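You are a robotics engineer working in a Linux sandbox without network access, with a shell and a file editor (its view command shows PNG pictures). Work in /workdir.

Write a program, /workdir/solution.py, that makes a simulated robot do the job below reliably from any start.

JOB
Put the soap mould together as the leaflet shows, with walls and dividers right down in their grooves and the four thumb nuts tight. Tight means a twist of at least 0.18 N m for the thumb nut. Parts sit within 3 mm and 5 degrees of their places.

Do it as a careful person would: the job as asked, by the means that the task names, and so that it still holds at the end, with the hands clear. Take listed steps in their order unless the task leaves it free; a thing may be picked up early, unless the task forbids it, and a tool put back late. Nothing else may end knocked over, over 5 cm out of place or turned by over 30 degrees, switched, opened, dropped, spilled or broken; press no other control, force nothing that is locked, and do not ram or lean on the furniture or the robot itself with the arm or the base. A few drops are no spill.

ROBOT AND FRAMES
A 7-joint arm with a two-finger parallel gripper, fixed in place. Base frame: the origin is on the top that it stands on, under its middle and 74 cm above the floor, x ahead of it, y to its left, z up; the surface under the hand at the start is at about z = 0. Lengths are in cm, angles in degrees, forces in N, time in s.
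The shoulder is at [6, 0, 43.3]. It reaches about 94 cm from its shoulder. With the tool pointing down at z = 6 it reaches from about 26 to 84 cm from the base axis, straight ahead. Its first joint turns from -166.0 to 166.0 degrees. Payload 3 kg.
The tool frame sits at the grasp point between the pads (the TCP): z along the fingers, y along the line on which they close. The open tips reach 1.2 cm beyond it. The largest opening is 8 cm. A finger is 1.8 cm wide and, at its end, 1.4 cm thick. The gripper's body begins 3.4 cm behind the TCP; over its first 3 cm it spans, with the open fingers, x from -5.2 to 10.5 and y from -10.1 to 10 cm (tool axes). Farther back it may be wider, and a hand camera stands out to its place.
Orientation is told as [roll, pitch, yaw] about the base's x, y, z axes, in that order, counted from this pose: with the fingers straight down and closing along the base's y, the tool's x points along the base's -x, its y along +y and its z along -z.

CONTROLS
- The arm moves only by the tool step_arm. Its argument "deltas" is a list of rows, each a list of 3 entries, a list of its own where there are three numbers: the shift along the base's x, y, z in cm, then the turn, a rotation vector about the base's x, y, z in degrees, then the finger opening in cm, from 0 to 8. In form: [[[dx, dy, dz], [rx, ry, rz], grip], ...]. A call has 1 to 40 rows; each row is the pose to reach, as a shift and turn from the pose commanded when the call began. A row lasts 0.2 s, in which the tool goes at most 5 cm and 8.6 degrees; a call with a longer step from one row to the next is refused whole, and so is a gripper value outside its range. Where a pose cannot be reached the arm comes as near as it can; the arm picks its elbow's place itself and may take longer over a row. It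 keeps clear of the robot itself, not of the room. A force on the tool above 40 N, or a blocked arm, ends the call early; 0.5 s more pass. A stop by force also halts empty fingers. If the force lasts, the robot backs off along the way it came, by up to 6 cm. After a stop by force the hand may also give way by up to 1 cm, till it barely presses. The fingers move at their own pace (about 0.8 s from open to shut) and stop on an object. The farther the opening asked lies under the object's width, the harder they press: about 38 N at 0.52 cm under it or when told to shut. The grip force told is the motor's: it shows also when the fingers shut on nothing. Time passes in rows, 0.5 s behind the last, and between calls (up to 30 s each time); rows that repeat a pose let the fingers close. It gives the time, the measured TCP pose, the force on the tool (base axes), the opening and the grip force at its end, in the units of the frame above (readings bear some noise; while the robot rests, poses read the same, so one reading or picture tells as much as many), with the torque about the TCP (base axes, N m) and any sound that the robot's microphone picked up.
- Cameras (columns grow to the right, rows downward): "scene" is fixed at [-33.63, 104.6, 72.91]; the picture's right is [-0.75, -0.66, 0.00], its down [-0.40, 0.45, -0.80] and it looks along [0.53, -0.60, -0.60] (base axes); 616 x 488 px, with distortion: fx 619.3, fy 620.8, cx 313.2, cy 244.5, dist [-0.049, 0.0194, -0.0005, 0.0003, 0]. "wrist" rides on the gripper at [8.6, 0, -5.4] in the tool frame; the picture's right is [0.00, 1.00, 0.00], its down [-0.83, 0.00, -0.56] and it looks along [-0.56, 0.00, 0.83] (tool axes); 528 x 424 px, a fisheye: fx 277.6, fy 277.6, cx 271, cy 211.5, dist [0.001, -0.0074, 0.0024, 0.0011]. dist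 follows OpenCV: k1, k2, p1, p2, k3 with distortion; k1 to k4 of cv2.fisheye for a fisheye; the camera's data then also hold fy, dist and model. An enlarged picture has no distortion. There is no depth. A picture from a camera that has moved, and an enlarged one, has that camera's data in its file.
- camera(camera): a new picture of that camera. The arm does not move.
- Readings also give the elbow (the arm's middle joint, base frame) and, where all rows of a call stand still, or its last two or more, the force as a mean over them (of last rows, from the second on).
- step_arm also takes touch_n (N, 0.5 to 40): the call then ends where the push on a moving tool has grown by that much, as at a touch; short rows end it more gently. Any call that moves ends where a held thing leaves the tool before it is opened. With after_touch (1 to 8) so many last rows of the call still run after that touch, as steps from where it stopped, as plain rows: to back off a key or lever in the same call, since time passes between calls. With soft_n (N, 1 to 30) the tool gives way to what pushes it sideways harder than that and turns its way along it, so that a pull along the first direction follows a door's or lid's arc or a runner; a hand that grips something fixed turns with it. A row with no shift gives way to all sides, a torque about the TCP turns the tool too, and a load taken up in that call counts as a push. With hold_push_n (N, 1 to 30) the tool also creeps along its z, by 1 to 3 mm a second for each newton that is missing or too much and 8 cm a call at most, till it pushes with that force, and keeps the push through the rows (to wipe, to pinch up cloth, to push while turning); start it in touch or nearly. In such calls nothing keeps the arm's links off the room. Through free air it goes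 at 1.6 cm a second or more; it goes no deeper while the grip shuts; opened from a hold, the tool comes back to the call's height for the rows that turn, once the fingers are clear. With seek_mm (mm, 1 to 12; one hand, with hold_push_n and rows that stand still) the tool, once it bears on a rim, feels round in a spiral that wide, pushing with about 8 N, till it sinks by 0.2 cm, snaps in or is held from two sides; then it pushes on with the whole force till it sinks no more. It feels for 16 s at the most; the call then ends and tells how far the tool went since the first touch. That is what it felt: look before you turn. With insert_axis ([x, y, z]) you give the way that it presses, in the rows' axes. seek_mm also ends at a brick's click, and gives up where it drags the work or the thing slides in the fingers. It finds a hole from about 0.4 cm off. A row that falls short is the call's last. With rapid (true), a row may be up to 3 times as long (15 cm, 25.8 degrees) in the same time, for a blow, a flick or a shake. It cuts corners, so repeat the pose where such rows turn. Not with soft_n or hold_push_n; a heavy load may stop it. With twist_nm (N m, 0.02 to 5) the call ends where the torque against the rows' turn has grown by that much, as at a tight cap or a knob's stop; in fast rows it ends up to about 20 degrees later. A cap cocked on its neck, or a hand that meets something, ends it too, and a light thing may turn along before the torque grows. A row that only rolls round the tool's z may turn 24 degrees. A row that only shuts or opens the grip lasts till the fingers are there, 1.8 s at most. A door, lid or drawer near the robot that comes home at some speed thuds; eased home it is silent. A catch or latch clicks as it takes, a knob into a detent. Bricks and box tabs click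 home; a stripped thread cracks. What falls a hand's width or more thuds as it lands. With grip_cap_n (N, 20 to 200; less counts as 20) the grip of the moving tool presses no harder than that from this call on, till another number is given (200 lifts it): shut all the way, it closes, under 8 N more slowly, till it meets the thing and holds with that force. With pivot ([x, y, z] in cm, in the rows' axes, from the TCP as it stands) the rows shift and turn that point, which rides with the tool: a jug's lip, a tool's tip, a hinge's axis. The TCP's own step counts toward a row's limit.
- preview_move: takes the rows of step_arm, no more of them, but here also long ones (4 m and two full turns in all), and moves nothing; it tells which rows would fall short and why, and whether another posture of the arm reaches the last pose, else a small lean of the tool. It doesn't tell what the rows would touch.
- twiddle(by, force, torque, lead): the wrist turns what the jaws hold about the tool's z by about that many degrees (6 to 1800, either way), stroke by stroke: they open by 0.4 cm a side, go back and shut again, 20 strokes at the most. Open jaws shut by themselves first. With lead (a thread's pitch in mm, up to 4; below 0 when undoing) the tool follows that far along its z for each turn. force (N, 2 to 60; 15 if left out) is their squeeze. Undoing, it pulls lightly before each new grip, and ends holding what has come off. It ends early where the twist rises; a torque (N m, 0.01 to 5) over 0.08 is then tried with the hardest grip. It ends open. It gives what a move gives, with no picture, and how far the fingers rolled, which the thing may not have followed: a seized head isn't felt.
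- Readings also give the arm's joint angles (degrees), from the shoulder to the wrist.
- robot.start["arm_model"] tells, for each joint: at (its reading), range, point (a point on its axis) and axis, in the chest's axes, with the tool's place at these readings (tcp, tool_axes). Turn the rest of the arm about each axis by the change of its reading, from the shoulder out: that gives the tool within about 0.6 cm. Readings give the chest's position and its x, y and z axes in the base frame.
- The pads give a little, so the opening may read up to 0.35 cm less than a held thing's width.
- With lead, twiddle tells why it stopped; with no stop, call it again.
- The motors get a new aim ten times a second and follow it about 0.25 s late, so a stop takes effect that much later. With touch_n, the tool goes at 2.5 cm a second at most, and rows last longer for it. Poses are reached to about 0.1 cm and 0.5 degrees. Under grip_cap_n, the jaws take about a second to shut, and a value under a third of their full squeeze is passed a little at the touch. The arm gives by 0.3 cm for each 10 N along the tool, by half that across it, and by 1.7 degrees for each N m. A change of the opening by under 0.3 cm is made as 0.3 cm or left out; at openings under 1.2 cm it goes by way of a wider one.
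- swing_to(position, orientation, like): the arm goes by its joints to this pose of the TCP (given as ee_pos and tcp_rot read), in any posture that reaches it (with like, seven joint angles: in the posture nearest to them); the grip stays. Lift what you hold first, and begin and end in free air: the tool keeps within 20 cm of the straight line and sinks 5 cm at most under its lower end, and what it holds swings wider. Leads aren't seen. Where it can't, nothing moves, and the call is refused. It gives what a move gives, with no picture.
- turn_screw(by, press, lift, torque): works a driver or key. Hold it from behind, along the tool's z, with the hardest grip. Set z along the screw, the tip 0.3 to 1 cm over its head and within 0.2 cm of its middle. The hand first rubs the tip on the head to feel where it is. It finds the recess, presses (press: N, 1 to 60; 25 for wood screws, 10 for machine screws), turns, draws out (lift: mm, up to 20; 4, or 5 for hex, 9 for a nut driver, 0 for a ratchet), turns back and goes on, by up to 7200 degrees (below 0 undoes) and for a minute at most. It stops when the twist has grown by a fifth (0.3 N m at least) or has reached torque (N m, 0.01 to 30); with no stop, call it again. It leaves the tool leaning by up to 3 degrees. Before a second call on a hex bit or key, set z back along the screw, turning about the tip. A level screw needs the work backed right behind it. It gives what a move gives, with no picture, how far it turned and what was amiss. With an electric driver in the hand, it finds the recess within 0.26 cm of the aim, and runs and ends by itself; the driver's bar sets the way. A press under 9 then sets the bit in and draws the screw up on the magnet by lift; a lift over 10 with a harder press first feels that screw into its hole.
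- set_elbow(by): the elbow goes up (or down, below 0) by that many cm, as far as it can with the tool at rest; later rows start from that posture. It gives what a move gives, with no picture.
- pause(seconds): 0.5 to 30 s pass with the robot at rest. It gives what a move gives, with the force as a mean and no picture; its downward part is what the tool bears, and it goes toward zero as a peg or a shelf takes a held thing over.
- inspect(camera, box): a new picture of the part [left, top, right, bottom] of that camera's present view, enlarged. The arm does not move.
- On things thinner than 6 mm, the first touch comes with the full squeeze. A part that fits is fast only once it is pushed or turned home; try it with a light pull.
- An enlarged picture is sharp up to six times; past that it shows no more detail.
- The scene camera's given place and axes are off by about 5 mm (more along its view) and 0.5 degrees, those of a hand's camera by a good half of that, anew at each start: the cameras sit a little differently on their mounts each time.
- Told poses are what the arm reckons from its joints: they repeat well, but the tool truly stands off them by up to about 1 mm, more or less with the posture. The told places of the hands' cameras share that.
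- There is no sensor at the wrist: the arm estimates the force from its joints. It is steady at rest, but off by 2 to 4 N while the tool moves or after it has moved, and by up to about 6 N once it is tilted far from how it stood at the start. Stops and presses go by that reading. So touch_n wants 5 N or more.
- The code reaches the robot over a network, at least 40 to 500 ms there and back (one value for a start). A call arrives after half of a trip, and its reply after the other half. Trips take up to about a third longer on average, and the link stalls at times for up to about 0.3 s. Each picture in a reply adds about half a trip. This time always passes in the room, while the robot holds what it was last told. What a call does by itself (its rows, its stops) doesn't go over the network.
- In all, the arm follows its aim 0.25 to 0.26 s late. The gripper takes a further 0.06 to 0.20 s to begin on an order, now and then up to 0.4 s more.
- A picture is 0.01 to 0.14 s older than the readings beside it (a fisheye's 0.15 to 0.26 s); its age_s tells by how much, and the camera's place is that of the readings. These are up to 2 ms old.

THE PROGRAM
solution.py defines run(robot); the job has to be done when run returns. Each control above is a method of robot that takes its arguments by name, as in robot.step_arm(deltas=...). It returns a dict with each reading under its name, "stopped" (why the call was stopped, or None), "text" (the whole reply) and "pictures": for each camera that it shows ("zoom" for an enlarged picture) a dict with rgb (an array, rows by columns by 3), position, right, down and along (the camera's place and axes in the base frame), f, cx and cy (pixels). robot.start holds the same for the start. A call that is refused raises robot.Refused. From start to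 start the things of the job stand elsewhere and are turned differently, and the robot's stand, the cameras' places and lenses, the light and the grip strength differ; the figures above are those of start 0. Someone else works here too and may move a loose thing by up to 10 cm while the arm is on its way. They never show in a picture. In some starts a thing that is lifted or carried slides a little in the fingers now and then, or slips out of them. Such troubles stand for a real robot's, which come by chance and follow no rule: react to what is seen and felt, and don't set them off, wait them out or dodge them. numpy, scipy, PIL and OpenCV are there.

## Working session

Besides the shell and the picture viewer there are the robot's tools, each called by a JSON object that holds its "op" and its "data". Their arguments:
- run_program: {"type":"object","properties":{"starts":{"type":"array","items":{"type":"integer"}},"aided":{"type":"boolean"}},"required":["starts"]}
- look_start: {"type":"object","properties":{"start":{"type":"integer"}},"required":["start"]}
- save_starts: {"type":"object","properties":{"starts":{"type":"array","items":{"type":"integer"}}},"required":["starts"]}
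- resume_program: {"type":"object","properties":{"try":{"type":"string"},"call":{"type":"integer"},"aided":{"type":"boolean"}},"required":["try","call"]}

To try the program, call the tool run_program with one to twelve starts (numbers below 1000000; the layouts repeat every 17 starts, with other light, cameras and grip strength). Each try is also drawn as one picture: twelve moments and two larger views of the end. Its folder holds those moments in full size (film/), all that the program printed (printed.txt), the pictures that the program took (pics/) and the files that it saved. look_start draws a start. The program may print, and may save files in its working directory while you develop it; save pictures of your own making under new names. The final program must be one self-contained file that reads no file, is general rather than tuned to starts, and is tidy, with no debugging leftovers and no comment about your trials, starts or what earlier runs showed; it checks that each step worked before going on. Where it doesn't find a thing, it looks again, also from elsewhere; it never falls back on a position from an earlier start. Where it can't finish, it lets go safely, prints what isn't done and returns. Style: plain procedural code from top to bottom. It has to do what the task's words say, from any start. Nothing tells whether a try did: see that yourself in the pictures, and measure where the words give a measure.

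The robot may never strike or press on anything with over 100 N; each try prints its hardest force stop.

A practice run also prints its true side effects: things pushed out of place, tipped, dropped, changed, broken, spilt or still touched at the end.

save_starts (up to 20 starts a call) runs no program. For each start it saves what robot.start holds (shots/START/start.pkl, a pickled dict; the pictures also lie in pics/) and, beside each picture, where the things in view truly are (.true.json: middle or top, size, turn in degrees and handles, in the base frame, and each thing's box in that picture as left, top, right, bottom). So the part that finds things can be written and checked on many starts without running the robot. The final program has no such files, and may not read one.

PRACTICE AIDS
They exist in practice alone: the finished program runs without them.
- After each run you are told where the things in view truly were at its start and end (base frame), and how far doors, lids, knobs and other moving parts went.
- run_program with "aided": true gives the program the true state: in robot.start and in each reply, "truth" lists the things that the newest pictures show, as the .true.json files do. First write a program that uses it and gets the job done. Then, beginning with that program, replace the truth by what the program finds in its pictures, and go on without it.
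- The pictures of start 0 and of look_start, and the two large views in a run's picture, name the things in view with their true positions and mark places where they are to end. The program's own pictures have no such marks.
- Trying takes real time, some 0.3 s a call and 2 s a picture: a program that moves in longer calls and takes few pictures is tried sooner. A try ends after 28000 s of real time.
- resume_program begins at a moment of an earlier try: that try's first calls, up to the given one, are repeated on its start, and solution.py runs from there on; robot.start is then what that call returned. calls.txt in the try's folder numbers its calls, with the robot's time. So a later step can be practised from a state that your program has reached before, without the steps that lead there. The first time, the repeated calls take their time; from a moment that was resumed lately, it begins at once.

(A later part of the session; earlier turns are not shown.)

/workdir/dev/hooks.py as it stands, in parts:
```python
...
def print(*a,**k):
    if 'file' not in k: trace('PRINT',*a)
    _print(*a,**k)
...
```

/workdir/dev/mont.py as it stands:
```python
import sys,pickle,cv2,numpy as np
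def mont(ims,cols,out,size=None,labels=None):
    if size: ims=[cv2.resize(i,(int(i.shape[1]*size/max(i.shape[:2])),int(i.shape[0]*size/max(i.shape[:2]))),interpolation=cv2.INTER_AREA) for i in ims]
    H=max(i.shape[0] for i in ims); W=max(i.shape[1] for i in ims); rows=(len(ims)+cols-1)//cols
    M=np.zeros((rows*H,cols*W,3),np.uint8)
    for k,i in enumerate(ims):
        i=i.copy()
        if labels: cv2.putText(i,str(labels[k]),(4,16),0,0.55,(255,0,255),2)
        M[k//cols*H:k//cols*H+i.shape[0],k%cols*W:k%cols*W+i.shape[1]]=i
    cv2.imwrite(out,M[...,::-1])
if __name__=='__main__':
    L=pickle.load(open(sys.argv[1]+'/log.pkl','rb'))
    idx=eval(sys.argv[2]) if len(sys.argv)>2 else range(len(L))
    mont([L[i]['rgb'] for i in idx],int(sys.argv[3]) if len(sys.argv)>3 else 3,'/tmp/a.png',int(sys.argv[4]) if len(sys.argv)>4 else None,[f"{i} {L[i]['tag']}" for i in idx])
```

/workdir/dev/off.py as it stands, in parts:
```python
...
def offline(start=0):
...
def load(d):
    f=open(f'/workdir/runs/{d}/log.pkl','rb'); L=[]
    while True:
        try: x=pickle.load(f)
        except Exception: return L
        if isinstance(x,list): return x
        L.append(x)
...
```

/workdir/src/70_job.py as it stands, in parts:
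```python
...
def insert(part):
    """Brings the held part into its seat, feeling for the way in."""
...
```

{"op": "run_program", "data": {"starts": [0,1,2,3,4,5,6,7,8,9], "aided": true}}

```text
start 0: the program ran to its end; ended at 210 s after 118 calls; force stops 1, the hardest at 40 N; side effects: mould side1 is still touched; picture: runs/028_start0/film.png
truly, at the start (base frame, cm): side wall middle [33.5, 60.0, 3.5], turned -180.0 degrees; end wall middle [34.5, 66.0, 3.5], turned -180.0 degrees; clamp bar middle [29.3, 78.0, 1.8], turned -69.0 degrees; side wall middle [33.5, 22.0, 3.5], turned 0.0 degrees; end wall middle [34.5, 16.0, 3.5], turned 0.0 degrees; clamp bar middle [39.0, -2.8, 1.4], turned 19.0 degrees; long divider middle [34.5, 71.5, 3.4], turned 0.0 degrees; short divider middle [34.5, 10.5, 3.4], turned 0.0 degrees; thumb nut middle [12.9, 56.8, 1.2], turned -50.0 degrees; thumb nut middle [9.7, 42.3, 1.2], turned -34.0 degrees; thumb nut middle [10.3, 35.1, 1.2], turned -129.0 degrees; thumb nut middle [9.7, 30.0, 1.2], turned -67.0 degrees; soap mould leaflet middle [59.2, 39.8, 13.3], turned -90.0 degrees; mould base middle [34.5, 41.0, 5.4], turned -90.0 degrees; mould work board middle [31.5, 41.0, 1.2], turned -90.0 degrees
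truly, at the end (base frame, cm): side wall middle [33.5, 60.0, 3.5], turned -180.0 degrees; end wall middle [34.5, 66.0, 3.5], turned -180.0 degrees; clamp bar middle [29.3, 78.0, 1.8], turned -69.0 degrees; side wall middle [32.8, 22.9, 14.8], turned 0.0 degrees; end wall middle [34.5, 16.0, 3.5], turned 0.0 degrees; clamp bar middle [39.0, -2.8, 1.4], turned 19.0 degrees; long divider middle [34.5, 71.5, 3.4], turned 0.0 degrees; short divider middle [34.5, 10.5, 3.4], turned 0.0 degrees; thumb nut middle [12.9, 56.8, 1.2], turned -50.0 degrees; thumb nut middle [9.7, 42.3, 1.2], turned -34.0 degrees; thumb nut middle [10.3, 35.1, 1.2], turned -129.0 degrees; thumb nut middle [9.7, 30.0, 1.2], turned -67.0 degrees; mould base middle [34.5, 41.0, 5.4], turned -90.0 degrees; mould work board middle [31.5, 41.0, 1.2], turned -90.0 degrees; soap mould leaflet middle [59.2, 39.8, 13.3], turned -90.0 degrees
dropped side wall [([32.9, 22.6, 3.5], 0.0, 0)]
Trying again: the fingers did not get the side wall.
OK picked standing side wall

start 1: the program ran to its end; ended at 135 s after 70 calls; force stops 0; side effects: mould side0 is still touched; picture: runs/028_start1/film.png
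truly, at the start (base frame, cm): side wall middle [33.5, 50.0, 3.5], turned 180.0 degrees; end wall middle [34.5, 56.0, 3.5], turned 180.0 degrees; clamp bar middle [37.1, 69.4, 1.8], turned 69.0 degrees; side wall middle [33.5, 12.0, 3.5], turned 0.0 degrees; end wall middle [34.5, 6.0, 3.5], turned 0.0 degrees; clamp bar middle [27.5, -8.2, 1.8], turned -46.0 degrees; long divider middle [34.5, 61.5, 3.4], turned 0.0 degrees; short divider middle [34.5, 0.5, 3.4], turned 0.0 degrees; thumb nut middle [13.7, 46.7, 1.2], turned -172.0 degrees; thumb nut middle [10.7, 33.6, 1.2], turned 2.0 degrees; thumb nut middle [14.0, 28.1, 1.2], turned -1.0 degrees; thumb nut middle [9.9, 22.3, 1.2], turned -178.0 degrees; mould base middle [34.5, 31.0, 5.4], turned -90.0 degrees; mould work board middle [31.5, 31.0, 1.2], turned -90.0 degrees; soap mould leaflet middle [58.5, 31.0, 13.3], turned -90.0 degrees
truly, at the end (base frame, cm): side wall middle [33.5, 50.0, 14.8], turned -180.0 degrees; end wall middle [34.5, 56.0, 3.5], turned -180.0 degrees; clamp bar middle [37.1, 69.4, 1.8], turned 69.0 degrees; side wall middle [-1.3, 50.5, 1.0], turned -94.0 degrees; end wall middle [34.5, 6.0, 3.5], turned 0.0 degrees; clamp bar middle [27.5, -8.2, 1.8], turned -46.0 degrees; long divider middle [34.5, 61.5, 3.4], turned 0.0 degrees; short divider middle [34.5, 0.5, 3.4], turned 0.0 degrees; thumb nut middle [13.7, 46.7, 1.2], turned -172.0 degrees; thumb nut middle [10.7, 33.6, 1.2], turned 2.0 degrees; thumb nut middle [14.0, 28.1, 1.2], turned -1.0 degrees; thumb nut middle [9.9, 22.3, 1.2], turned -178.0 degrees; mould base middle [34.5, 31.0, 5.4], turned -90.0 degrees; mould work board middle [31.5, 31.0, 1.2], turned -90.0 degrees; soap mould leaflet middle [58.5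, 31.0, 13.3], turned -90.0 degrees
dropped side wall [([-1.3, 50.5, 1.0], -94.0, 90)]
OK picked standing side wall

start 2: the program ran to its end; ended at 329 s after 166 calls; force stops 0; side effects: none; picture: runs/028_start2/film.png
truly, at the start (base frame, cm): side wall middle [33.5, 60.0, 3.5], turned -180.0 degrees; end wall middle [34.5, 66.0, 3.5], turned -180.0 degrees; clamp bar middle [29.0, 76.2, 1.8], turned -95.0 degrees; side wall middle [33.5, 22.0, 3.5], turned 0.0 degrees; end wall middle [34.5, 16.0, 3.5], turned 0.0 degrees; clamp bar middle [37.7, -4.5, 0.6], turned -93.0 degrees; long divider middle [34.5, 71.5, 3.4], turned 0.0 degrees; short divider middle [34.5, 10.5, 3.4], turned 0.0 degrees; thumb nut middle [16.9, 48.4, 2.4], turned 0.0 degrees; thumb nut middle [11.6, 46.7, 1.2], turned -133.0 degrees; thumb nut middle [13.8, 39.8, 1.2], turned 68.0 degrees; thumb nut middle [11.1, 27.4, 1.2], turned 51.0 degrees; mould base middle [34.5, 41.0, 5.4], turned -90.0 degrees; mould work board middle [31.5, 41.0, 1.2], turned -90.0 degrees; soap mould leaflet middle [59.2, 44.0, 13.3], turned -89.0 degrees
truly, at the end (base frame, cm): side wall middle [33.5, 60.0, 3.5], turned -180.0 degrees; end wall middle [34.5, 66.0, 3.5], turned -180.0 degrees; clamp bar middle [27.5, 77.3, 1.8], turned -85.0 degrees; side wall middle [33.5, 22.0, 3.5], turned 0.0 degrees; end wall middle [34.5, 16.0, 3.5], turned 0.0 degrees; clamp bar middle [37.7, -4.5, 0.6], turned -93.0 degrees; long divider middle [14.8, 62.1, 2.2], turned 90.0 degrees; short divider middle [34.5, 10.5, 3.4], turned 0.0 degrees; thumb nut middle [16.9, 48.4, 2.4], turned 0.0 degrees; thumb nut middle [11.6, 46.7, 1.2], turned -133.0 degrees; thumb nut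 middle [13.8, 39.8, 1.2], turned 68.0 degrees; mould work board middle [31.5, 41.0, 1.2], turned -90.0 degrees; mould base middle [34.5, 41.0, 5.4], turned -90.0 degrees
dropped long divider [([34.4, 74.5, 2.8], 0.0, 55)]
Trying again: the fingers did not get the long divider.
tipped 0.2 [([14.8, 62.1, 2.2], 90.0, 0)]

start 3: the program ran to its end; ended at 141 s after 79 calls; force stops 0; side effects: mould side0 is still touched; picture: runs/028_start3/film.png
truly, at the start (base frame, cm): side wall middle [33.5, 55.0, 3.5], turned -180.0 degrees; end wall middle [34.5, 61.0, 3.5], turned -180.0 degrees; clamp bar middle [31.7, 76.5, 1.7], turned -71.0 degrees; side wall middle [33.5, 17.0, 3.5], turned 0.0 degrees; end wall middle [34.5, 11.0, 3.5], turned 0.0 degrees; clamp bar middle [39.8, -1.4, 1.8], turned -91.0 degrees; long divider middle [34.5, 66.5, 3.4], turned 0.0 degrees; short divider middle [34.5, 5.5, 3.4], turned 0.0 degrees; thumb nut middle [19.0, 43.7, 2.4], turned -21.0 degrees; thumb nut middle [19.0, 39.5, 2.4], turned -90.0 degrees; thumb nut middle [18.1, 34.0, 2.4], turned 160.0 degrees; thumb nut middle [11.4, 32.2, 1.2], turned -139.0 degrees; mould base middle [34.5, 36.0, 5.4], turned -90.0 degrees; mould work board middle [31.5, 36.0, 1.2], turned -90.0 degrees; soap mould leaflet middle [58.5, 36.0, 13.3], turned -90.0 degrees
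truly, at the end (base frame, cm): side wall middle [33.5, 55.1, 14.8], turned -180.0 degrees; end wall middle [34.5, 61.0, 3.5], turned -180.0 degrees; clamp bar middle [31.7, 76.5, 1.7], turned -71.0 degrees; side wall middle [0.8, 47.2, 1.0], turned -90.0 degrees; end wall middle [34.5, 11.0, 3.5], turned 0.0 degrees; clamp bar middle [39.8, -1.4, 1.8], turned -91.0 degrees; long divider middle [34.5, 66.5, 3.4], turned 0.0 degrees; short divider middle [34.5, 5.5, 3.4], turned 0.0 degrees; thumb nut middle [19.0, 43.7, 2.4], turned -21.0 degrees; thumb nut middle [19.0, 39.5, 2.4], turned -90.0 degrees; thumb nut middle [18.1, 34.0, 2.4], turned 160.0 degrees; thumb nut middle [11.4, 32.2, 1.2], turned -139.0 degrees; mould base middle [34.5, 36.0, 5.4], turned -90.0 degrees; mould work board middle [31.5, 36.0, 1.2], turned -90.0 degrees; soap mould leaflet middle [58.5, 36.0, 13.3], turned -90.0 degrees
dropped side wall [([0.8, 47.2, 1.0], -90.0, 90)]
OK picked standing side wall

start 4: the program ran to its end; ended at 126 s after 70 calls; force stops 0; side effects: mould side0 is still touched; picture: runs/028_start4/film.png
truly, at the start (base frame, cm): side wall middle [33.5, 55.0, 3.5], turned -180.0 degrees; end wall middle [34.5, 61.0, 3.5], turned -180.0 degrees; clamp bar middle [32.9, 75.4, 1.8], turned -115.0 degrees; side wall middle [33.5, 17.0, 3.5], turned 0.0 degrees; end wall middle [34.5, 11.0, 3.5], turned 0.0 degrees; clamp bar middle [34.4, -5.2, 1.3], turned -90.0 degrees; long divider middle [34.5, 66.5, 3.4], turned 0.0 degrees; short divider middle [34.5, 5.5, 3.4], turned 0.0 degrees; thumb nut middle [12.7, 48.1, 1.2], turned 57.0 degrees; thumb nut middle [21.8, 42.0, 2.4], turned -63.0 degrees; thumb nut middle [12.0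, 34.0, 1.2], turned -110.0 degrees; thumb nut middle [19.0, 25.5, 2.4], turned -90.0 degrees; soap mould leaflet middle [58.7, 36.8, 13.3], turned -90.0 degrees; mould base middle [34.5, 36.0, 5.4], turned -90.0 degrees; mould work board middle [31.5, 36.0, 1.2], turned -90.0 degrees
truly, at the end (base frame, cm): side wall middle [33.5, 55.0, 14.8], turned -180.0 degrees; end wall middle [34.5, 61.0, 3.5], turned -180.0 degrees; clamp bar middle [32.9, 75.4, 1.8], turned -115.0 degrees; side wall middle [10.0, 47.1, 1.0], turned -95.0 degrees; end wall middle [34.5, 11.0, 3.5], turned 0.0 degrees; clamp bar middle [34.4, -5.2, 1.3], turned -90.0 degrees; long divider middle [34.5, 66.5, 3.4], turned 0.0 degrees; short divider middle [34.5, 5.5, 3.4], turned 0.0 degrees; thumb nut middle [13.5, 48.0, 1.4], turned 60.0 degrees; thumb nut middle [21.8, 42.0, 2.4], turned -63.0 degrees; thumb nut middle [13.1, 32.5, 1.2], turned -125.0 degrees; thumb nut middle [19.0, 25.5, 2.4], turned -90.0 degrees; mould base middle [34.5, 36.0, 5.4], turned -90.0 degrees; mould work board middle [31.5, 36.0, 1.2], turned -90.0 degrees; soap mould leaflet middle [58.7, 36.8, 13.3], turned -90.0 degrees
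dropped side wall [([10.0, 47.1, 1.0], -95.0, 90)]
OK picked standing side wall

start 5: the program ran to its end; ended at 115 s after 70 calls; force stops 0; side effects: mould side0 is still touched; picture: runs/028_start5/film.png
truly, at the start (base frame, cm): side wall middle [33.5, 60.0, 3.5], turned -180.0 degrees; end wall middle [34.5, 66.0, 3.5], turned -180.0 degrees; clamp bar middle [36.5, 77.5, 1.8], turned -90.0 degrees; side wall middle [33.5, 22.0, 3.5], turned 0.0 degrees; end wall middle [34.5, 16.0, 3.5], turned 0.0 degrees; clamp bar middle [36.2, -0.5, 1.4], turned -104.0 degrees; long divider middle [34.5, 71.5, 3.4], turned 0.0 degrees; short divider middle [34.5, 10.5, 3.4], turned 0.0 degrees; thumb nut middle [16.5, 53.6, 2.4], turned -174.0 degrees; thumb nut middle [21.6, 49.9, 2.4], turned 174.0 degrees; thumb nut middle [13.6, 33.0, 1.2], turned -152.0 degrees; thumb nut middle [11.8, 26.7, 1.2], turned -175.0 degrees; mould work board middle [31.5, 41.0, 1.2], turned -90.0 degrees; mould base middle [34.5, 41.0, 5.4], turned -90.0 degrees
truly, at the end (base frame, cm): side wall middle [32.9, 58.8, 14.9], turned 1.0 degrees; end wall middle [34.5, 66.0, 3.5], turned -180.0 degrees; clamp bar middle [36.5, 77.5, 1.8], turned -90.0 degrees; side wall middle [33.5, 22.0, 3.5], turned 0.0 degrees; end wall middle [34.5, 16.0, 3.5], turned 0.0 degrees; clamp bar middle [36.2, -0.5, 1.4], turned -104.0 degrees; long divider middle [34.5, 71.5, 3.4], turned 0.0 degrees; short divider middle [34.5, 10.5, 3.4], turned 0.0 degrees; thumb nut middle [16.5, 53.6, 2.4], turned -174.0 degrees; thumb nut middle [21.6, 49.9, 2.4], turned 174.0 degrees; thumb nut middle [13.6, 33.0, 1.2], turned -152.0 degrees; thumb nut middle [11.8, 26.7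, 1.2], turned -175.0 degrees; mould base middle [34.5, 41.0, 5.4], turned -90.0 degrees; mould work board middle [31.5, 41.0, 1.2], turned -90.0 degrees; soap mould leaflet middle [58.5, 41.0, 13.3], turned -90.0 degrees
dropped side wall [([32.9, 58.9, 3.5], 0.0, 0)]
OK picked standing side wall

start 6: the program ran to its end; ended at 169 s after 96 calls; force stops 0; side effects: mould end1 is still touched; picture: runs/028_start6/film.png
truly, at the start (base frame, cm): side wall middle [20.0, 33.5, 3.5], turned -90.0 degrees; end wall middle [14.0, 34.5, 3.5], turned -90.0 degrees; clamp bar middle [0.2, 40.2, 1.8], turned 28.0 degrees; side wall middle [58.0, 33.5, 3.5], turned 90.0 degrees; end wall middle [64.0, 34.5, 3.5], turned 90.0 degrees; clamp bar middle [82.0, 33.1, 1.5], turned -65.0 degrees; long divider middle [8.5, 34.5, 3.4], turned 90.0 degrees; short divider middle [69.5, 34.5, 3.4], turned 90.0 degrees; thumb nut middle [31.8, 10.4, 1.2], turned -114.0 degrees; thumb nut middle [34.8, 16.1, 2.4], turned -14.0 degrees; thumb nut middle [42.4, 15.2, 2.4], turned 111.0 degrees; thumb nut middle [46.9, 13.2, 1.3], turned 1.0 degrees; soap mould leaflet middle [39.0, 58.5, 13.3], turned 0.0 degrees; mould base middle [39.0, 34.5, 5.4], turned 0.0 degrees; mould work board middle [39.0, 31.5, 1.2], turned 0.0 degrees
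truly, at the end (base frame, cm): side wall middle [20.0, 33.5, 3.5], turned -90.0 degrees; end wall middle [28.2, 34.6, 3.8], turned 94.0 degrees; clamp bar middle [0.2, 40.2, 1.8], turned 28.0 degrees; side wall middle [58.0, 33.5, 3.5], turned 90.0 degrees; end wall middle [63.9, 34.5, 14.8], turned 90.0 degrees; clamp bar middle [82.0, 33.1, 1.5], turned -65.0 degrees; long divider middle [8.5, 34.5, 3.4], turned 90.0 degrees; short divider middle [69.5, 34.5, 3.4], turned 90.0 degrees; thumb nut middle [31.8, 10.4, 1.2], turned -114.0 degrees; thumb nut middle [34.8, 16.1, 2.4], turned -14.0 degrees; thumb nut middle [42.4, 15.2, 2.4], turned 111.0 degrees; thumb nut middle [46.9, 13.2, 1.3], turned 1.0 degrees; mould base middle [39.0, 34.5, 5.4], turned 0.0 degrees; mould work board middle [39.0, 31.5, 1.2], turned 0.0 degrees; soap mould leaflet middle [39.0, 58.5, 13.3], turned 0.0 degrees
dropped end wall [([28.2, 34.6, 3.8], 94.0, 90)]
OK picked standing end wall

start 7: the program ran to its end; ended at 227 s after 126 calls; force stops 0; side effects: none; picture: runs/028_start7/film.png
truly, at the start (base frame, cm): side wall middle [33.5, 60.0, 3.5], turned 180.0 degrees; end wall middle [34.5, 66.0, 3.5], turned 180.0 degrees; clamp bar middle [36.5, 77.5, 1.8], turned -90.0 degrees; side wall middle [33.5, 22.0, 3.5], turned 0.0 degrees; end wall middle [34.5, 16.0, 3.5], turned 0.0 degrees; clamp bar middle [37.9, 0.1, 1.5], turned -81.0 degrees; long divider middle [34.5, 71.5, 3.4], turned 0.0 degrees; short divider middle [34.5, 10.5, 3.4], turned 0.0 degrees; thumb nut middle [17.7, 55.6, 2.4], turned -10.0 degrees; thumb nut middle [9.6, 47.8, 1.2], turned -87.0 degrees; thumb nut middle [15.5, 38.1, 2.4], turned 10.0 degrees; thumb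 nut middle [12.7, 30.5, 1.2], turned -77.0 degrees
truly, at the end (base frame, cm): side wall middle [33.5, 60.0, 3.5], turned 180.0 degrees; end wall middle [34.5, 66.0, 3.5], turned 180.0 degrees; clamp bar middle [36.5, 77.5, 1.8], turned -90.0 degrees; side wall middle [33.5, 22.0, 3.5], turned 0.0 degrees; end wall middle [34.5, 16.0, 3.5], turned 0.0 degrees; clamp bar middle [37.9, 0.1, 1.5], turned -81.0 degrees; long divider middle [12.8, 62.2, 0.2], turned -90.0 degrees; short divider middle [34.5, 10.5, 3.4], turned 0.0 degrees; thumb nut middle [17.7, 55.6, 2.4], turned -10.0 degrees; thumb nut middle [9.6, 47.8, 1.2], turned -87.0 degrees; thumb nut middle [15.5, 38.1, 2.4], turned 10.0 degrees; mould work board middle [31.5, 41.0, 1.2], turned -90.0 degrees; mould base middle [34.5, 41.0, 5.4], turned -90.0 degrees
dropped long divider [([34.4, 69.3, 2.6], 1.0, 90)]
tipped 0.2 [([12.8, 62.2, 0.2], -90.0, 90)]

start 8: the program ran to its end; ended at 252 s after 133 calls; force stops 0; side effects: none; picture: runs/028_start8/film.png
truly, at the start (base frame, cm): side wall middle [33.5, 55.0, 3.5], turned 180.0 degrees; end wall middle [34.5, 61.0, 3.5], turned 180.0 degrees; clamp bar middle [39.0, 76.9, 1.7], turned -4.0 degrees; side wall middle [33.5, 17.0, 3.5], turned 0.0 degrees; end wall middle [34.5, 11.0, 3.5], turned 0.0 degrees; clamp bar middle [31.7, -9.8, 0.6], turned -111.0 degrees; long divider middle [34.5, 66.5, 3.4], turned 0.0 degrees; short divider middle [34.5, 5.5, 3.4], turned 0.0 degrees; thumb nut middle [21.7, 43.5, 2.4], turned -134.0 degrees; thumb nut middle [13.2, 37.3, 1.2], turned 27.0 degrees; thumb nut middle [9.0, 30.2, 1.2], turned 142.0 degrees; thumb nut middle [14.0, 25.6, 1.2], turned 157.0 degrees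; mould work board middle [31.5, 36.0, 1.2], turned -90.0 degrees; mould base middle [34.5, 36.0, 5.4], turned -90.0 degrees
truly, at the end (base frame, cm): side wall middle [33.5, 55.0, 3.5], turned 180.0 degrees; end wall middle [34.5, 61.0, 3.5], turned 180.0 degrees; clamp bar middle [39.0, 77.0, 1.7], turned -4.0 degrees; side wall middle [33.5, 17.0, 3.5], turned 0.0 degrees; end wall middle [34.5, 11.0, 3.5], turned 0.0 degrees; long divider middle [14.8, 59.1, 2.2], turned -90.0 degrees; short divider middle [34.5, 5.5, 3.4], turned 0.0 degrees; thumb nut middle [21.7, 43.5, 2.4], turned -134.0 degrees; thumb nut middle [13.2, 37.3, 1.2], turned 27.0 degrees; thumb nut middle [14.0, 25.6, 1.2], turned 157.0 degrees; mould work board middle [31.5, 36.0, 1.2], turned -90.0 degrees; mould base middle [34.5, 36.0, 5.4], turned -90.0 degrees
dropped long divider [([12.4, 57.2, 0.2], -91.0, 90)]
tipped 0.2 [([14.8, 59.1, 2.2], -90.0, 0)]

start 9: the program crashed; ended at 387 s after 177 calls; force stops 1, the hardest at 40 N; side effects: none; picture: runs/028_start9/film.png
truly, at the start (base frame, cm): side wall middle [33.5, 60.0, 3.5], turned -180.0 degrees; end wall middle [34.5, 66.0, 3.5], turned -180.0 degrees; clamp bar middle [36.5, 77.5, 1.8], turned -90.0 degrees; side wall middle [33.5, 22.0, 3.5], turned 0.0 degrees; end wall middle [34.5, 16.0, 3.5], turned 0.0 degrees; clamp bar middle [36.1, -5.0, 1.3], turned -6.0 degrees; long divider middle [34.5, 71.5, 3.4], turned 0.0 degrees; short divider middle [34.5, 10.5, 3.4], turned 0.0 degrees; thumb nut middle [18.2, 46.9, 2.4], turned -20.0 degrees; thumb nut middle [13.7, 42.5, 1.2], turned 5.0 degrees; thumb nut middle [14.1, 32.6, 1.2], turned 54.0 degrees; thumb nut middle [19.0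, 30.5, 2.4], turned -90.0 degrees; soap mould leaflet middle [59.2, 42.9, 13.3], turned -89.0 degrees; mould base middle [34.5, 41.0, 5.4], turned -90.0 degrees; mould work board middle [31.5, 41.0, 1.2], turned -90.0 degrees
truly, at the end (base frame, cm): side wall middle [33.5, 60.0, 3.5], turned -180.0 degrees; end wall middle [34.3, 68.6, 2.7], turned -176.0 degrees; clamp bar middle [36.5, 77.5, 1.8], turned -90.0 degrees; side wall middle [33.5, 22.0, 3.5], turned 0.0 degrees; end wall middle [34.5, 16.0, 3.5], turned 0.0 degrees; clamp bar middle [36.1, -5.0, 1.3], turned -6.0 degrees; long divider middle [34.5, 71.5, 3.4], turned 0.0 degrees; short divider middle [34.5, 10.5, 3.4], turned 0.0 degrees; thumb nut middle [18.2, 46.9, 2.4], turned -20.0 degrees; thumb nut middle [13.7, 42.5, 1.2], turned 5.0 degrees; thumb nut middle [14.1, 32.6, 1.2], turned 54.0 degrees; thumb nut middle [19.0, 30.5, 2.4], turned -90.0 degrees; soap mould leaflet middle [59.2, 42.9, 13.3], turned -89.0 degrees; mould base middle [34.5, 41.0, 5.4], turned -90.0 degrees; mould work board middle [31.5, 41.0, 1.2], turned -90.0 degrees
dropped end wall [([34.3, 68.6, 2.7], -176.0, 114)]
Trying again: the end wall cannot be reached.
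Trying again: the end wall cannot be reached.
Trying again: the end wall cannot be reached.
Traceback (most recent call last):
  File "solution.py", line 1944, in run
    fit_one(kind)
    ~~~~~~~^^^^^^
  File "solution.py", line 1834, in fit_one
    advance(kind)
    ~~~~~~~^^^^^^
  File "solution.py", line 1786, in advance
    part = locate(kind)
  File "solution.py", line 1129, in locate
    frame, quality = measure(part, again)
                     ~~~~~~~^^^^^^^^^^^^^
  File "solution.py", line 1016, in measure_fallen
    kind, views = part.kind, from_two_sides(part.pose[:3, 3], again)
                             ~~~~~~~~~~~~~~^^^^^^^^^^^^^^^^^^^^^^^^^
  File "solution.py", line 1003, in from_two_sides
    views.append(look())
                 ~~~~^^
  File "solution.py", line 402, in look
    S.robot.pause(seconds=0.5)
    ~~~~~~~~~~~~~^^^^^^^^^^^^^
  File "solution.py", line 1903, in call
    if S.reading['t']>CAP: raise SystemError('time cap')
                           ^^^^^^^^^^^^^^^^^^^^^^^^^^^^^
SystemError: time cap
```

```bash
cd /workdir; for s in 2 7 8; do echo == $s; sed -n '/PRINT dropped/,$p' runs/028_start$s/trace.txt | cut -c1-175; done
```

```text
== 2
104 #13 PRINT dropped long divider [([34.4, 74.5, 2.8], 0.0, 55)]
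107 #14 located long divider [34.48 74.31  5.6 ][-0.  -0.  -1.6] 0.25 measure_standing
121 #17 located long divider [34.46 74.4   3.54][-1.1 -1.8 -0.2] 0.69 measure_fallen
121 #17 plan ('[0.  0.  0.5][-180.   25. -180.]', False)
133 #18 confirm [-0.06 -0.09  0.  ][-0.   0.1  0. ] 0.45
142 #18 PRINT Trying again: the fingers did not get the long divider.
154 #20 located long divider [34.49 74.6   2.42][26.1  0.   0. ] 0.92 measure_fallen
154 #20 plan None
154 #20 drag [40.66 74.89  3.82][180. -20.  60.] [-2.9   0.78  0.  ]
189 #22 located long divider [31.75 74.61  2.43][27.6 -0.1  0.3] 0.91 measure_fallen
189 #22 plan None
189 #22 drag [37.92 74.94  3.85][180. -20.  60.] [1.93 0.52 0.  ]
223 #24 located long divider [33.6  74.77  2.72][15.4  4.8  2.6] 0.88 measure_fallen
223 #24 plan ('[-7.52  0.    0.94][-174.5   24.9 -177.7]', False)
238 #25 confirm [-0.08 -0.02 -0.01][-0.2 -0.   0. ] 0.89
244 #26 gripped [-0.01  0.05  0.04][ 0.  -0.1  0. ] 0.75 4.29
260 #26 laid [10.51 62.06  0.65][-0. -0. 90.]
285 #27 X at stop [ 0.05  0.04 -0.06] [ 0.05  0.03 -0.06] 1.36 [-3.1, -0.1, -0.4] [([12.8, 62.1, 0.2], 90.0, 90)]
289 #28 X 0.20 [-0.15  0.    0.  ] [ 0.04  0.03 -0.04] 1.34 [-7.0, 0.2, 1.4] [([12.8, 62.1, 0.2], 90.0, 90)]
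295 #29 X 13.00 [-0.17  0.   -0.47] [ 0.03 -0.08 -0.38] 1.68 [-5.2, -0.3, -1.0] [([12.8, 62.0, 0.4], 90.0, 86)]
300 #30 X 28.00 [-0.47  0.   -1.56] [-0.23  0.01 -1.63] 2.93 [-7.2, -0.3, 1.6] [([12.9, 62.1, 1.0], 90.0, 68)]
306 #31 X 43.00 [-1.07  0.   -2.51] [-1.07 -0.07 -2.46] 3.76 [-0.8, 1.4, 0.0] [([13.4, 62.1, 1.6], 90.0, 45)]
311 #32 X 58.00 [-1.81  0.   -3.1 ] [-1.74  0.   -3.06] 4.36 [-2.1, -0.4, -0.5] [([13.7, 62.1, 1.9], 90.0, 32)]
316 #33 X 74.00 [-2.83  0.   -3.1 ] [-2.86 -0.05 -3.04] 4.34 [-2.4, -1.0, 0.2] [([14.2, 62.1, 2.2], 90.0, 15)]
322 #34 X 89.00 [-3.85  0.   -3.1 ] [-3.83 -0.01 -3.04] 4.34 [-2.1, 0.0, 0.4] [([14.8, 62.1, 2.2], 90.0, 0)]
327 #35 X back [-2.35  0.   -3.1 ] [-2.36 -0.03 -3.06] 4.36 [-0.9, -0.6, -0.4] [([14.8, 62.1, 2.2], 90.0, 0)]
327 #35 PRINT tipped 0.20 [([14.8, 62.1, 2.2], 90.0, 0)]
== 7
92 #12 PRINT dropped long divider [([34.4, 69.3, 2.6], 1.0, 90)]
96 #13 located long divider [34.33 71.19  5.6 ][ 0.  -0.   0.9] 0.52 measure_standing
102 #14 located long divider [34.3  71.26  5.6 ][-0.   0.   0.8] 0.41 measure_standing
121 #18 located long divider [34.26 69.22  2.7 ][  -1.5   -0.1 -179.1] 0.94 measure_fallen
121 #18 plan ('[7.52 0.   0.92][180.   0.  -0.]', False)
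135 #19 confirm [-0.11  0.03 -0.02][ 0.1  0.2 -0. ] 0.92
141 #20 gripped [-0.07 -0.01  0.03][0. 0. 0.] 0.96 4.29
161 #20 laid [10.26 61.94  0.36][-0.1  0.2 90.2]
188 #21 X at stop [-0.05  0.01  0.04] [-0.05 -0.    0.04] 1.26 [-2.0, 0.8, -0.2] [([12.8, 62.2, 0.2], -90.0, 90)]
192 #22 X 0.20 [-0.25  0.    0.  ] [-0.07  0.01  0.03] 1.27 [-5.2, -0.8, -0.8] [([12.8, 62.2, 0.2], -90.0, 90)]
197 #23 X 13.00 [-0.27  0.   -0.47] [-0.27  0.   -0.56] 1.86 [-0.6, -0.1, -0.9] [([12.8, 62.2, 0.2], -90.0, 90)]
202 #24 X 28.00 [-0.58  0.   -1.56] [-0.57  0.03 -1.61] 2.91 [0.0, -0.3, -0.6] [([12.8, 62.2, 0.2], -90.0, 90)]
206 #25 X 43.00 [-1.17  0.   -2.51] [-1.18  0.02 -2.58] 3.88 [-0.6, 0.0, -0.5] [([12.8, 62.2, 0.2], -90.0, 90)]
211 #26 X 58.00 [-1.91 -0.   -3.1 ] [-1.89  0.01 -3.15] 4.45 [-1.8, 0.5, -0.4] [([12.8, 62.2, 0.2], -90.0, 90)]
216 #27 X 74.00 [-2.94  0.   -3.1 ] [-2.94 -0.04 -3.14] 4.44 [-0.9, 1.3, 0.6] [([12.8, 62.2, 0.2], -90.0, 90)]
220 #28 X 89.00 [-3.95  0.   -3.1 ] [-3.94 -0.03 -3.16] 4.46 [-0.8, 1.0, -0.2] [([12.8, 62.2, 0.2], -90.0, 90)]
225 #29 X back [-2.45 -0.   -3.1 ] [-2.51  0.02 -3.13] 4.43 [0.8, 0.1, -0.5] [([12.8, 62.2, 0.2], -90.0, 90)]
225 #29 PRINT tipped 0.20 [([12.8, 62.2, 0.2], -90.0, 90)]
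== 8
100 #12 PRINT dropped long divider [([12.4, 57.2, 0.2], -91.0, 90)]
104 #13 located long divider [17.02 57.33  5.6 ][  0.   0. -91.] 0.37 measure_standing
117 #16 located long divider [12.44 57.22  0.44][-0.8 -0.1 89.3] 0.95 measure_fallen
117 #16 plan None
117 #16 drag [12.44 57.22  1.64][180.   0. 180.] [-2.83  2.83  0.  ]
154 #18 located long divider [ 9.71 60.1   0.43][ 0.  -0.2 89.8] 0.99 measure_fallen
154 #18 plan ('[0.   0.   0.92][-180.    0. -180.]', False)
166 #19 confirm [ 0.03  0.02 -0.05][-0.  -0.1 -0.1] 0.89
173 #20 gripped [0.07 0.03 0.03][ 0.   0.1 -0.1] 0.89 4.32
188 #20 laid [10.54 59.09  0.38][ 0.  -0.2 89.7]
211 #21 X at stop [0.08 0.   0.03] [0.09 0.   0.03] 1.27 [-1.4, 1.0, -0.5] [([12.8, 59.1, 0.2], -90.0, 90)]
215 #22 X 0.20 [-0.12  0.    0.  ] [0.07 0.01 0.03] 1.27 [-4.7, 0.2, 0.0] [([12.8, 59.1, 0.2], -90.0, 90)]
220 #23 X 13.00 [-0.14  0.   -0.47] [ 0.05  0.02 -0.44] 1.74 [-4.3, 0.7, -0.1] [([12.8, 59.1, 0.4], -90.0, 84)]
225 #24 X 28.00 [-0.45  0.   -1.56] [-0.23  0.   -1.62] 2.92 [-4.8, 0.8, 0.6] [([13.0, 59.1, 1.0], -90.0, 67)]
230 #25 X 43.00 [-1.04  0.   -2.51] [-1.02 -0.02 -2.58] 3.88 [-0.1, 1.5, -1.2] [([13.4, 59.1, 1.6], -90.0, 45)]
235 #26 X 58.00 [-1.78  0.   -3.1 ] [-1.78  0.02 -3.12] 4.42 [0.1, 1.8, -0.4] [([13.8, 59.1, 1.9], -90.0, 31)]
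240 #27 X 74.00 [-2.81  0.   -3.1 ] [-2.8   0.   -3.13] 4.43 [-0.8, 2.3, 0.8] [([14.3, 59.1, 2.2], -90.0, 15)]
245 #28 X 89.00 [-3.82  0.   -3.1 ] [-3.83  0.02 -3.14] 4.44 [0.5, 1.2, -0.2] [([14.8, 59.1, 2.2], -90.0, 0)]
250 #29 X back [-2.32  0.   -3.1 ] [-2.31  0.03 -3.15] 4.45 [0.5, 0.8, 0.6] [([14.8, 59.1, 2.2], -90.0, 0)]
250 #29 PRINT tipped 0.20 [([14.8, 59.1, 2.2], -90.0, 0)]
```

```bash
cd /workdir; for s in 0 1 3 6 9; do echo == $s; sed -n '/PRINT dropped/,$p' runs/028_start$s/trace.txt | cut -c1-150 | head -16; done; grep STOP runs/028_start[09]/trace.txt | cut -c1-220
```

```text
== 0
94 #12 PRINT dropped side wall [([32.9, 22.6, 3.5], 0.0, 0)]
99 #13 located side wall [33.79 21.9   5.7 ][  0.    0.  176.7] 0.14 measure_standing
112 #16 located side wall [34.41 23.4   2.79][  24.     0.  -179.9] 0.64 measure_fallen
112 #16 plan None
112 #16 drag [34.41 23.4   3.99][180.   0. 180.] [-0. -4.  0.]
128 #16 STOP step_arm stopped in row 4: the force on the tool passed its limit at 40 N (the readings are from after the stop); the c [34.46, 22.59, 7.
139 #18 located side wall [31.34 18.81  0.49][ -12.4   -4.4 -178.5] 0.44 measure_fallen
153 #21 located side wall [34.07 23.64  5.36][-11.6  -0.2  -0.1] 0.60 measure_fallen
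153 #21 plan ('[0.   0.   0.12][-180.    0. -180.]', False)
164 #22 confirm [0.03 0.1  0.01][ 0.  -0.   0.1] 0.42
172 #22 PRINT Trying again: the fingers did not get the side wall.
182 #24 located side wall [35.22 23.75  3.37][20.5 -0.4 -0.1] 0.41 measure_fallen
192 #26 located side wall [32.74 22.92  5.71][-0.  -0.  -0.2] 0.98 measure_standing
192 #26 seated? [18.03  5.13 -1.99][-0.  -0.  89.9]
192 #26 plan ('[-1.   0.  -1.6][180.   0. 180.]', True)
198 #27 confirm [0.02 0.04 0.02][ 0. -0.  0.] 0.88
== 1
103 #12 PRINT dropped side wall [([-1.3, 50.5, 1.0], -94.0, 90)]
108 #13 located side wall [ 7.68 49.01  4.5 ][  0.   -0.  -88.7] 0.06 measure_standing
116 #15 located side wall [33.38 50.02  5.71][   0.   -0. -180.] 0.96 measure_standing
116 #15 seated? [-18.98   5.8   -1.99][ -0.   -0.  -90.1]
116 #15 plan ('[-1.  -0.  -1.6][-180.    0. -180.]', True)
122 #16 confirm [-0.01  0.01 -0.  ][-0.  -0.1  0. ] 0.94
128 #17 gripped [-0.03  0.04  0.  ][ 0. -0. -0.] 0.77 1.97
135 #17 PRINT OK picked standing side wall
== 3
97 #12 PRINT dropped side wall [([0.8, 47.2, 1.0], -90.0, 90)]
101 #13 located side wall [ 5.75 48.75  4.5 ][-0.  -0.  94.3] 0.19 measure_standing
115 #16 located side wall [35.03 54.15  4.19][ 4.7 -9.7 -1.8] 0.43 measure_fallen
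124 #18 located side wall [33.4  55.13  5.72][  -0.    -0.  -179.9] 0.94 measure_standing
124 #18 seated? [-18.98   5.82  -1.98][  0.  -0. -90.]
124 #18 plan ('[-1.  -0.  -1.6][-180.    0. -180.]', True)
130 #19 confirm [0.02 0.03 0.01][-0.  -0.2  0. ] 0.91
135 #20 gripped [0.02 0.01 0.02][ 0. -0. -0.] 0.77 1.97
141 #20 PRINT OK picked standing side wall
== 6
136 #17 PRINT dropped end wall [([28.2, 34.6, 3.8], 94.0, 90)]
140 #18 seat quality 0.14
143 #19 located end wall [31.69 33.58  7.7 ][-0.   0.  93.3] 0.21 measure_standing
151 #21 located end wall [64.01 34.54  5.7 ][-0.   0.  89.8] 0.91 measure_standing
151 #21 seated? [  0.02 -15.39  -2.01][ 0.   0.  -0.3]
151 #21 plan ('[ 0.   0.  -1.6][-180.    0. -180.]', True)
157 #22 confirm [0.04 0.01 0.  ][-0.   0.   0.1] 0.79
163 #23 gripped [-0.01  0.    0.02][ 0. -0.  0.] 0.78 1.16
169 #23 PRINT OK picked standing end wall
== 9
122 #17 PRINT dropped end wall [([34.3, 68.6, 2.7], -176.0, 114)]
126 #18 located end wall [33.74 62.92  5.7 ][  0.   -0.  178.7] 0.30 measure_standing
139 #21 located end wall [45.72 35.09  0.84][-7.3  2.9 90.9] 0.54 measure_fallen
149 #23 located end wall [45.98 35.33  1.98][25.1 -0.5 90.5] 0.63 measure_fallen
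149 #23 plan None
149 #23 drag [45.98 35.33  3.18][180.   0. 180.] [0. 4. 0.]
180 #25 located end wall [45.9  37.17  2.04][23.5 -3.5 91.6] 0.60 measure_fallen
180 #25 plan None
180 #25 drag [45.9  37.17  3.24][180.   0. 180.] [0.78 2.9  0.  ]
212 #27 located end wall [46.   37.21  1.81][22.7 -0.9 90.9] 0.60 measure_fallen
212 #27 plan None
212 #27 PRINT Trying again: the end wall cannot be reached.
227 #29 located end wall [45.9  37.81  1.94][22.  -2.6 91.4] 0.63 measure_fallen
227 #29 plan None
227 #29 drag [45.9  37.81  3.14][180.   0. 180.] [0.78 2.9  0.  ]
245 #29 STOP step_arm stopped in row 3: the force on the tool passed its limit at 40 N (the readings are from after the stop); the c [46.0, 38.16, 2.4
runs/028_start0/trace.txt:128 #16 STOP step_arm stopped in row 4: the force on the tool passed its limit at 40 N (the readings are from after the stop); the c [34.46, 22.59, 7.01]
runs/028_start9/trace.txt:245 #29 STOP step_arm stopped in row 3: the force on the tool passed its limit at 40 N (the readings are from after the stop); the c [46.0, 38.16, 2.45]
```

```bash
cd /workdir; cat > dev/t1.py <<'E'
import sys; sys.path.insert(0,'/workdir/dev')
exec(open('/workdir/dev/off.py').read())
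offline()
ims=[]
for s,idx in ((0,(14,)),(1,(14,)),(3,(14,)),(4,(14,)),(6,(20,)),(9,(19,))):
    L=load(f'028_start{s}')
    for i in idx:
        p=L[i]; print(s,i,p['tag'])
        ims.append(cv2.resize((255*(p['rgb']/255.)**0.6).astype(np.uint8),(528,424)))
cv2.imwrite('/tmp/a.png',np.vstack([np.hstack(ims[:3]),np.hstack(ims[3:6])])[...,::-1])
E
python dev/t1.py
```

```text
0 14 search
1 14 search
3 14 search
4 14 search
6 20 search
9 19 search
```

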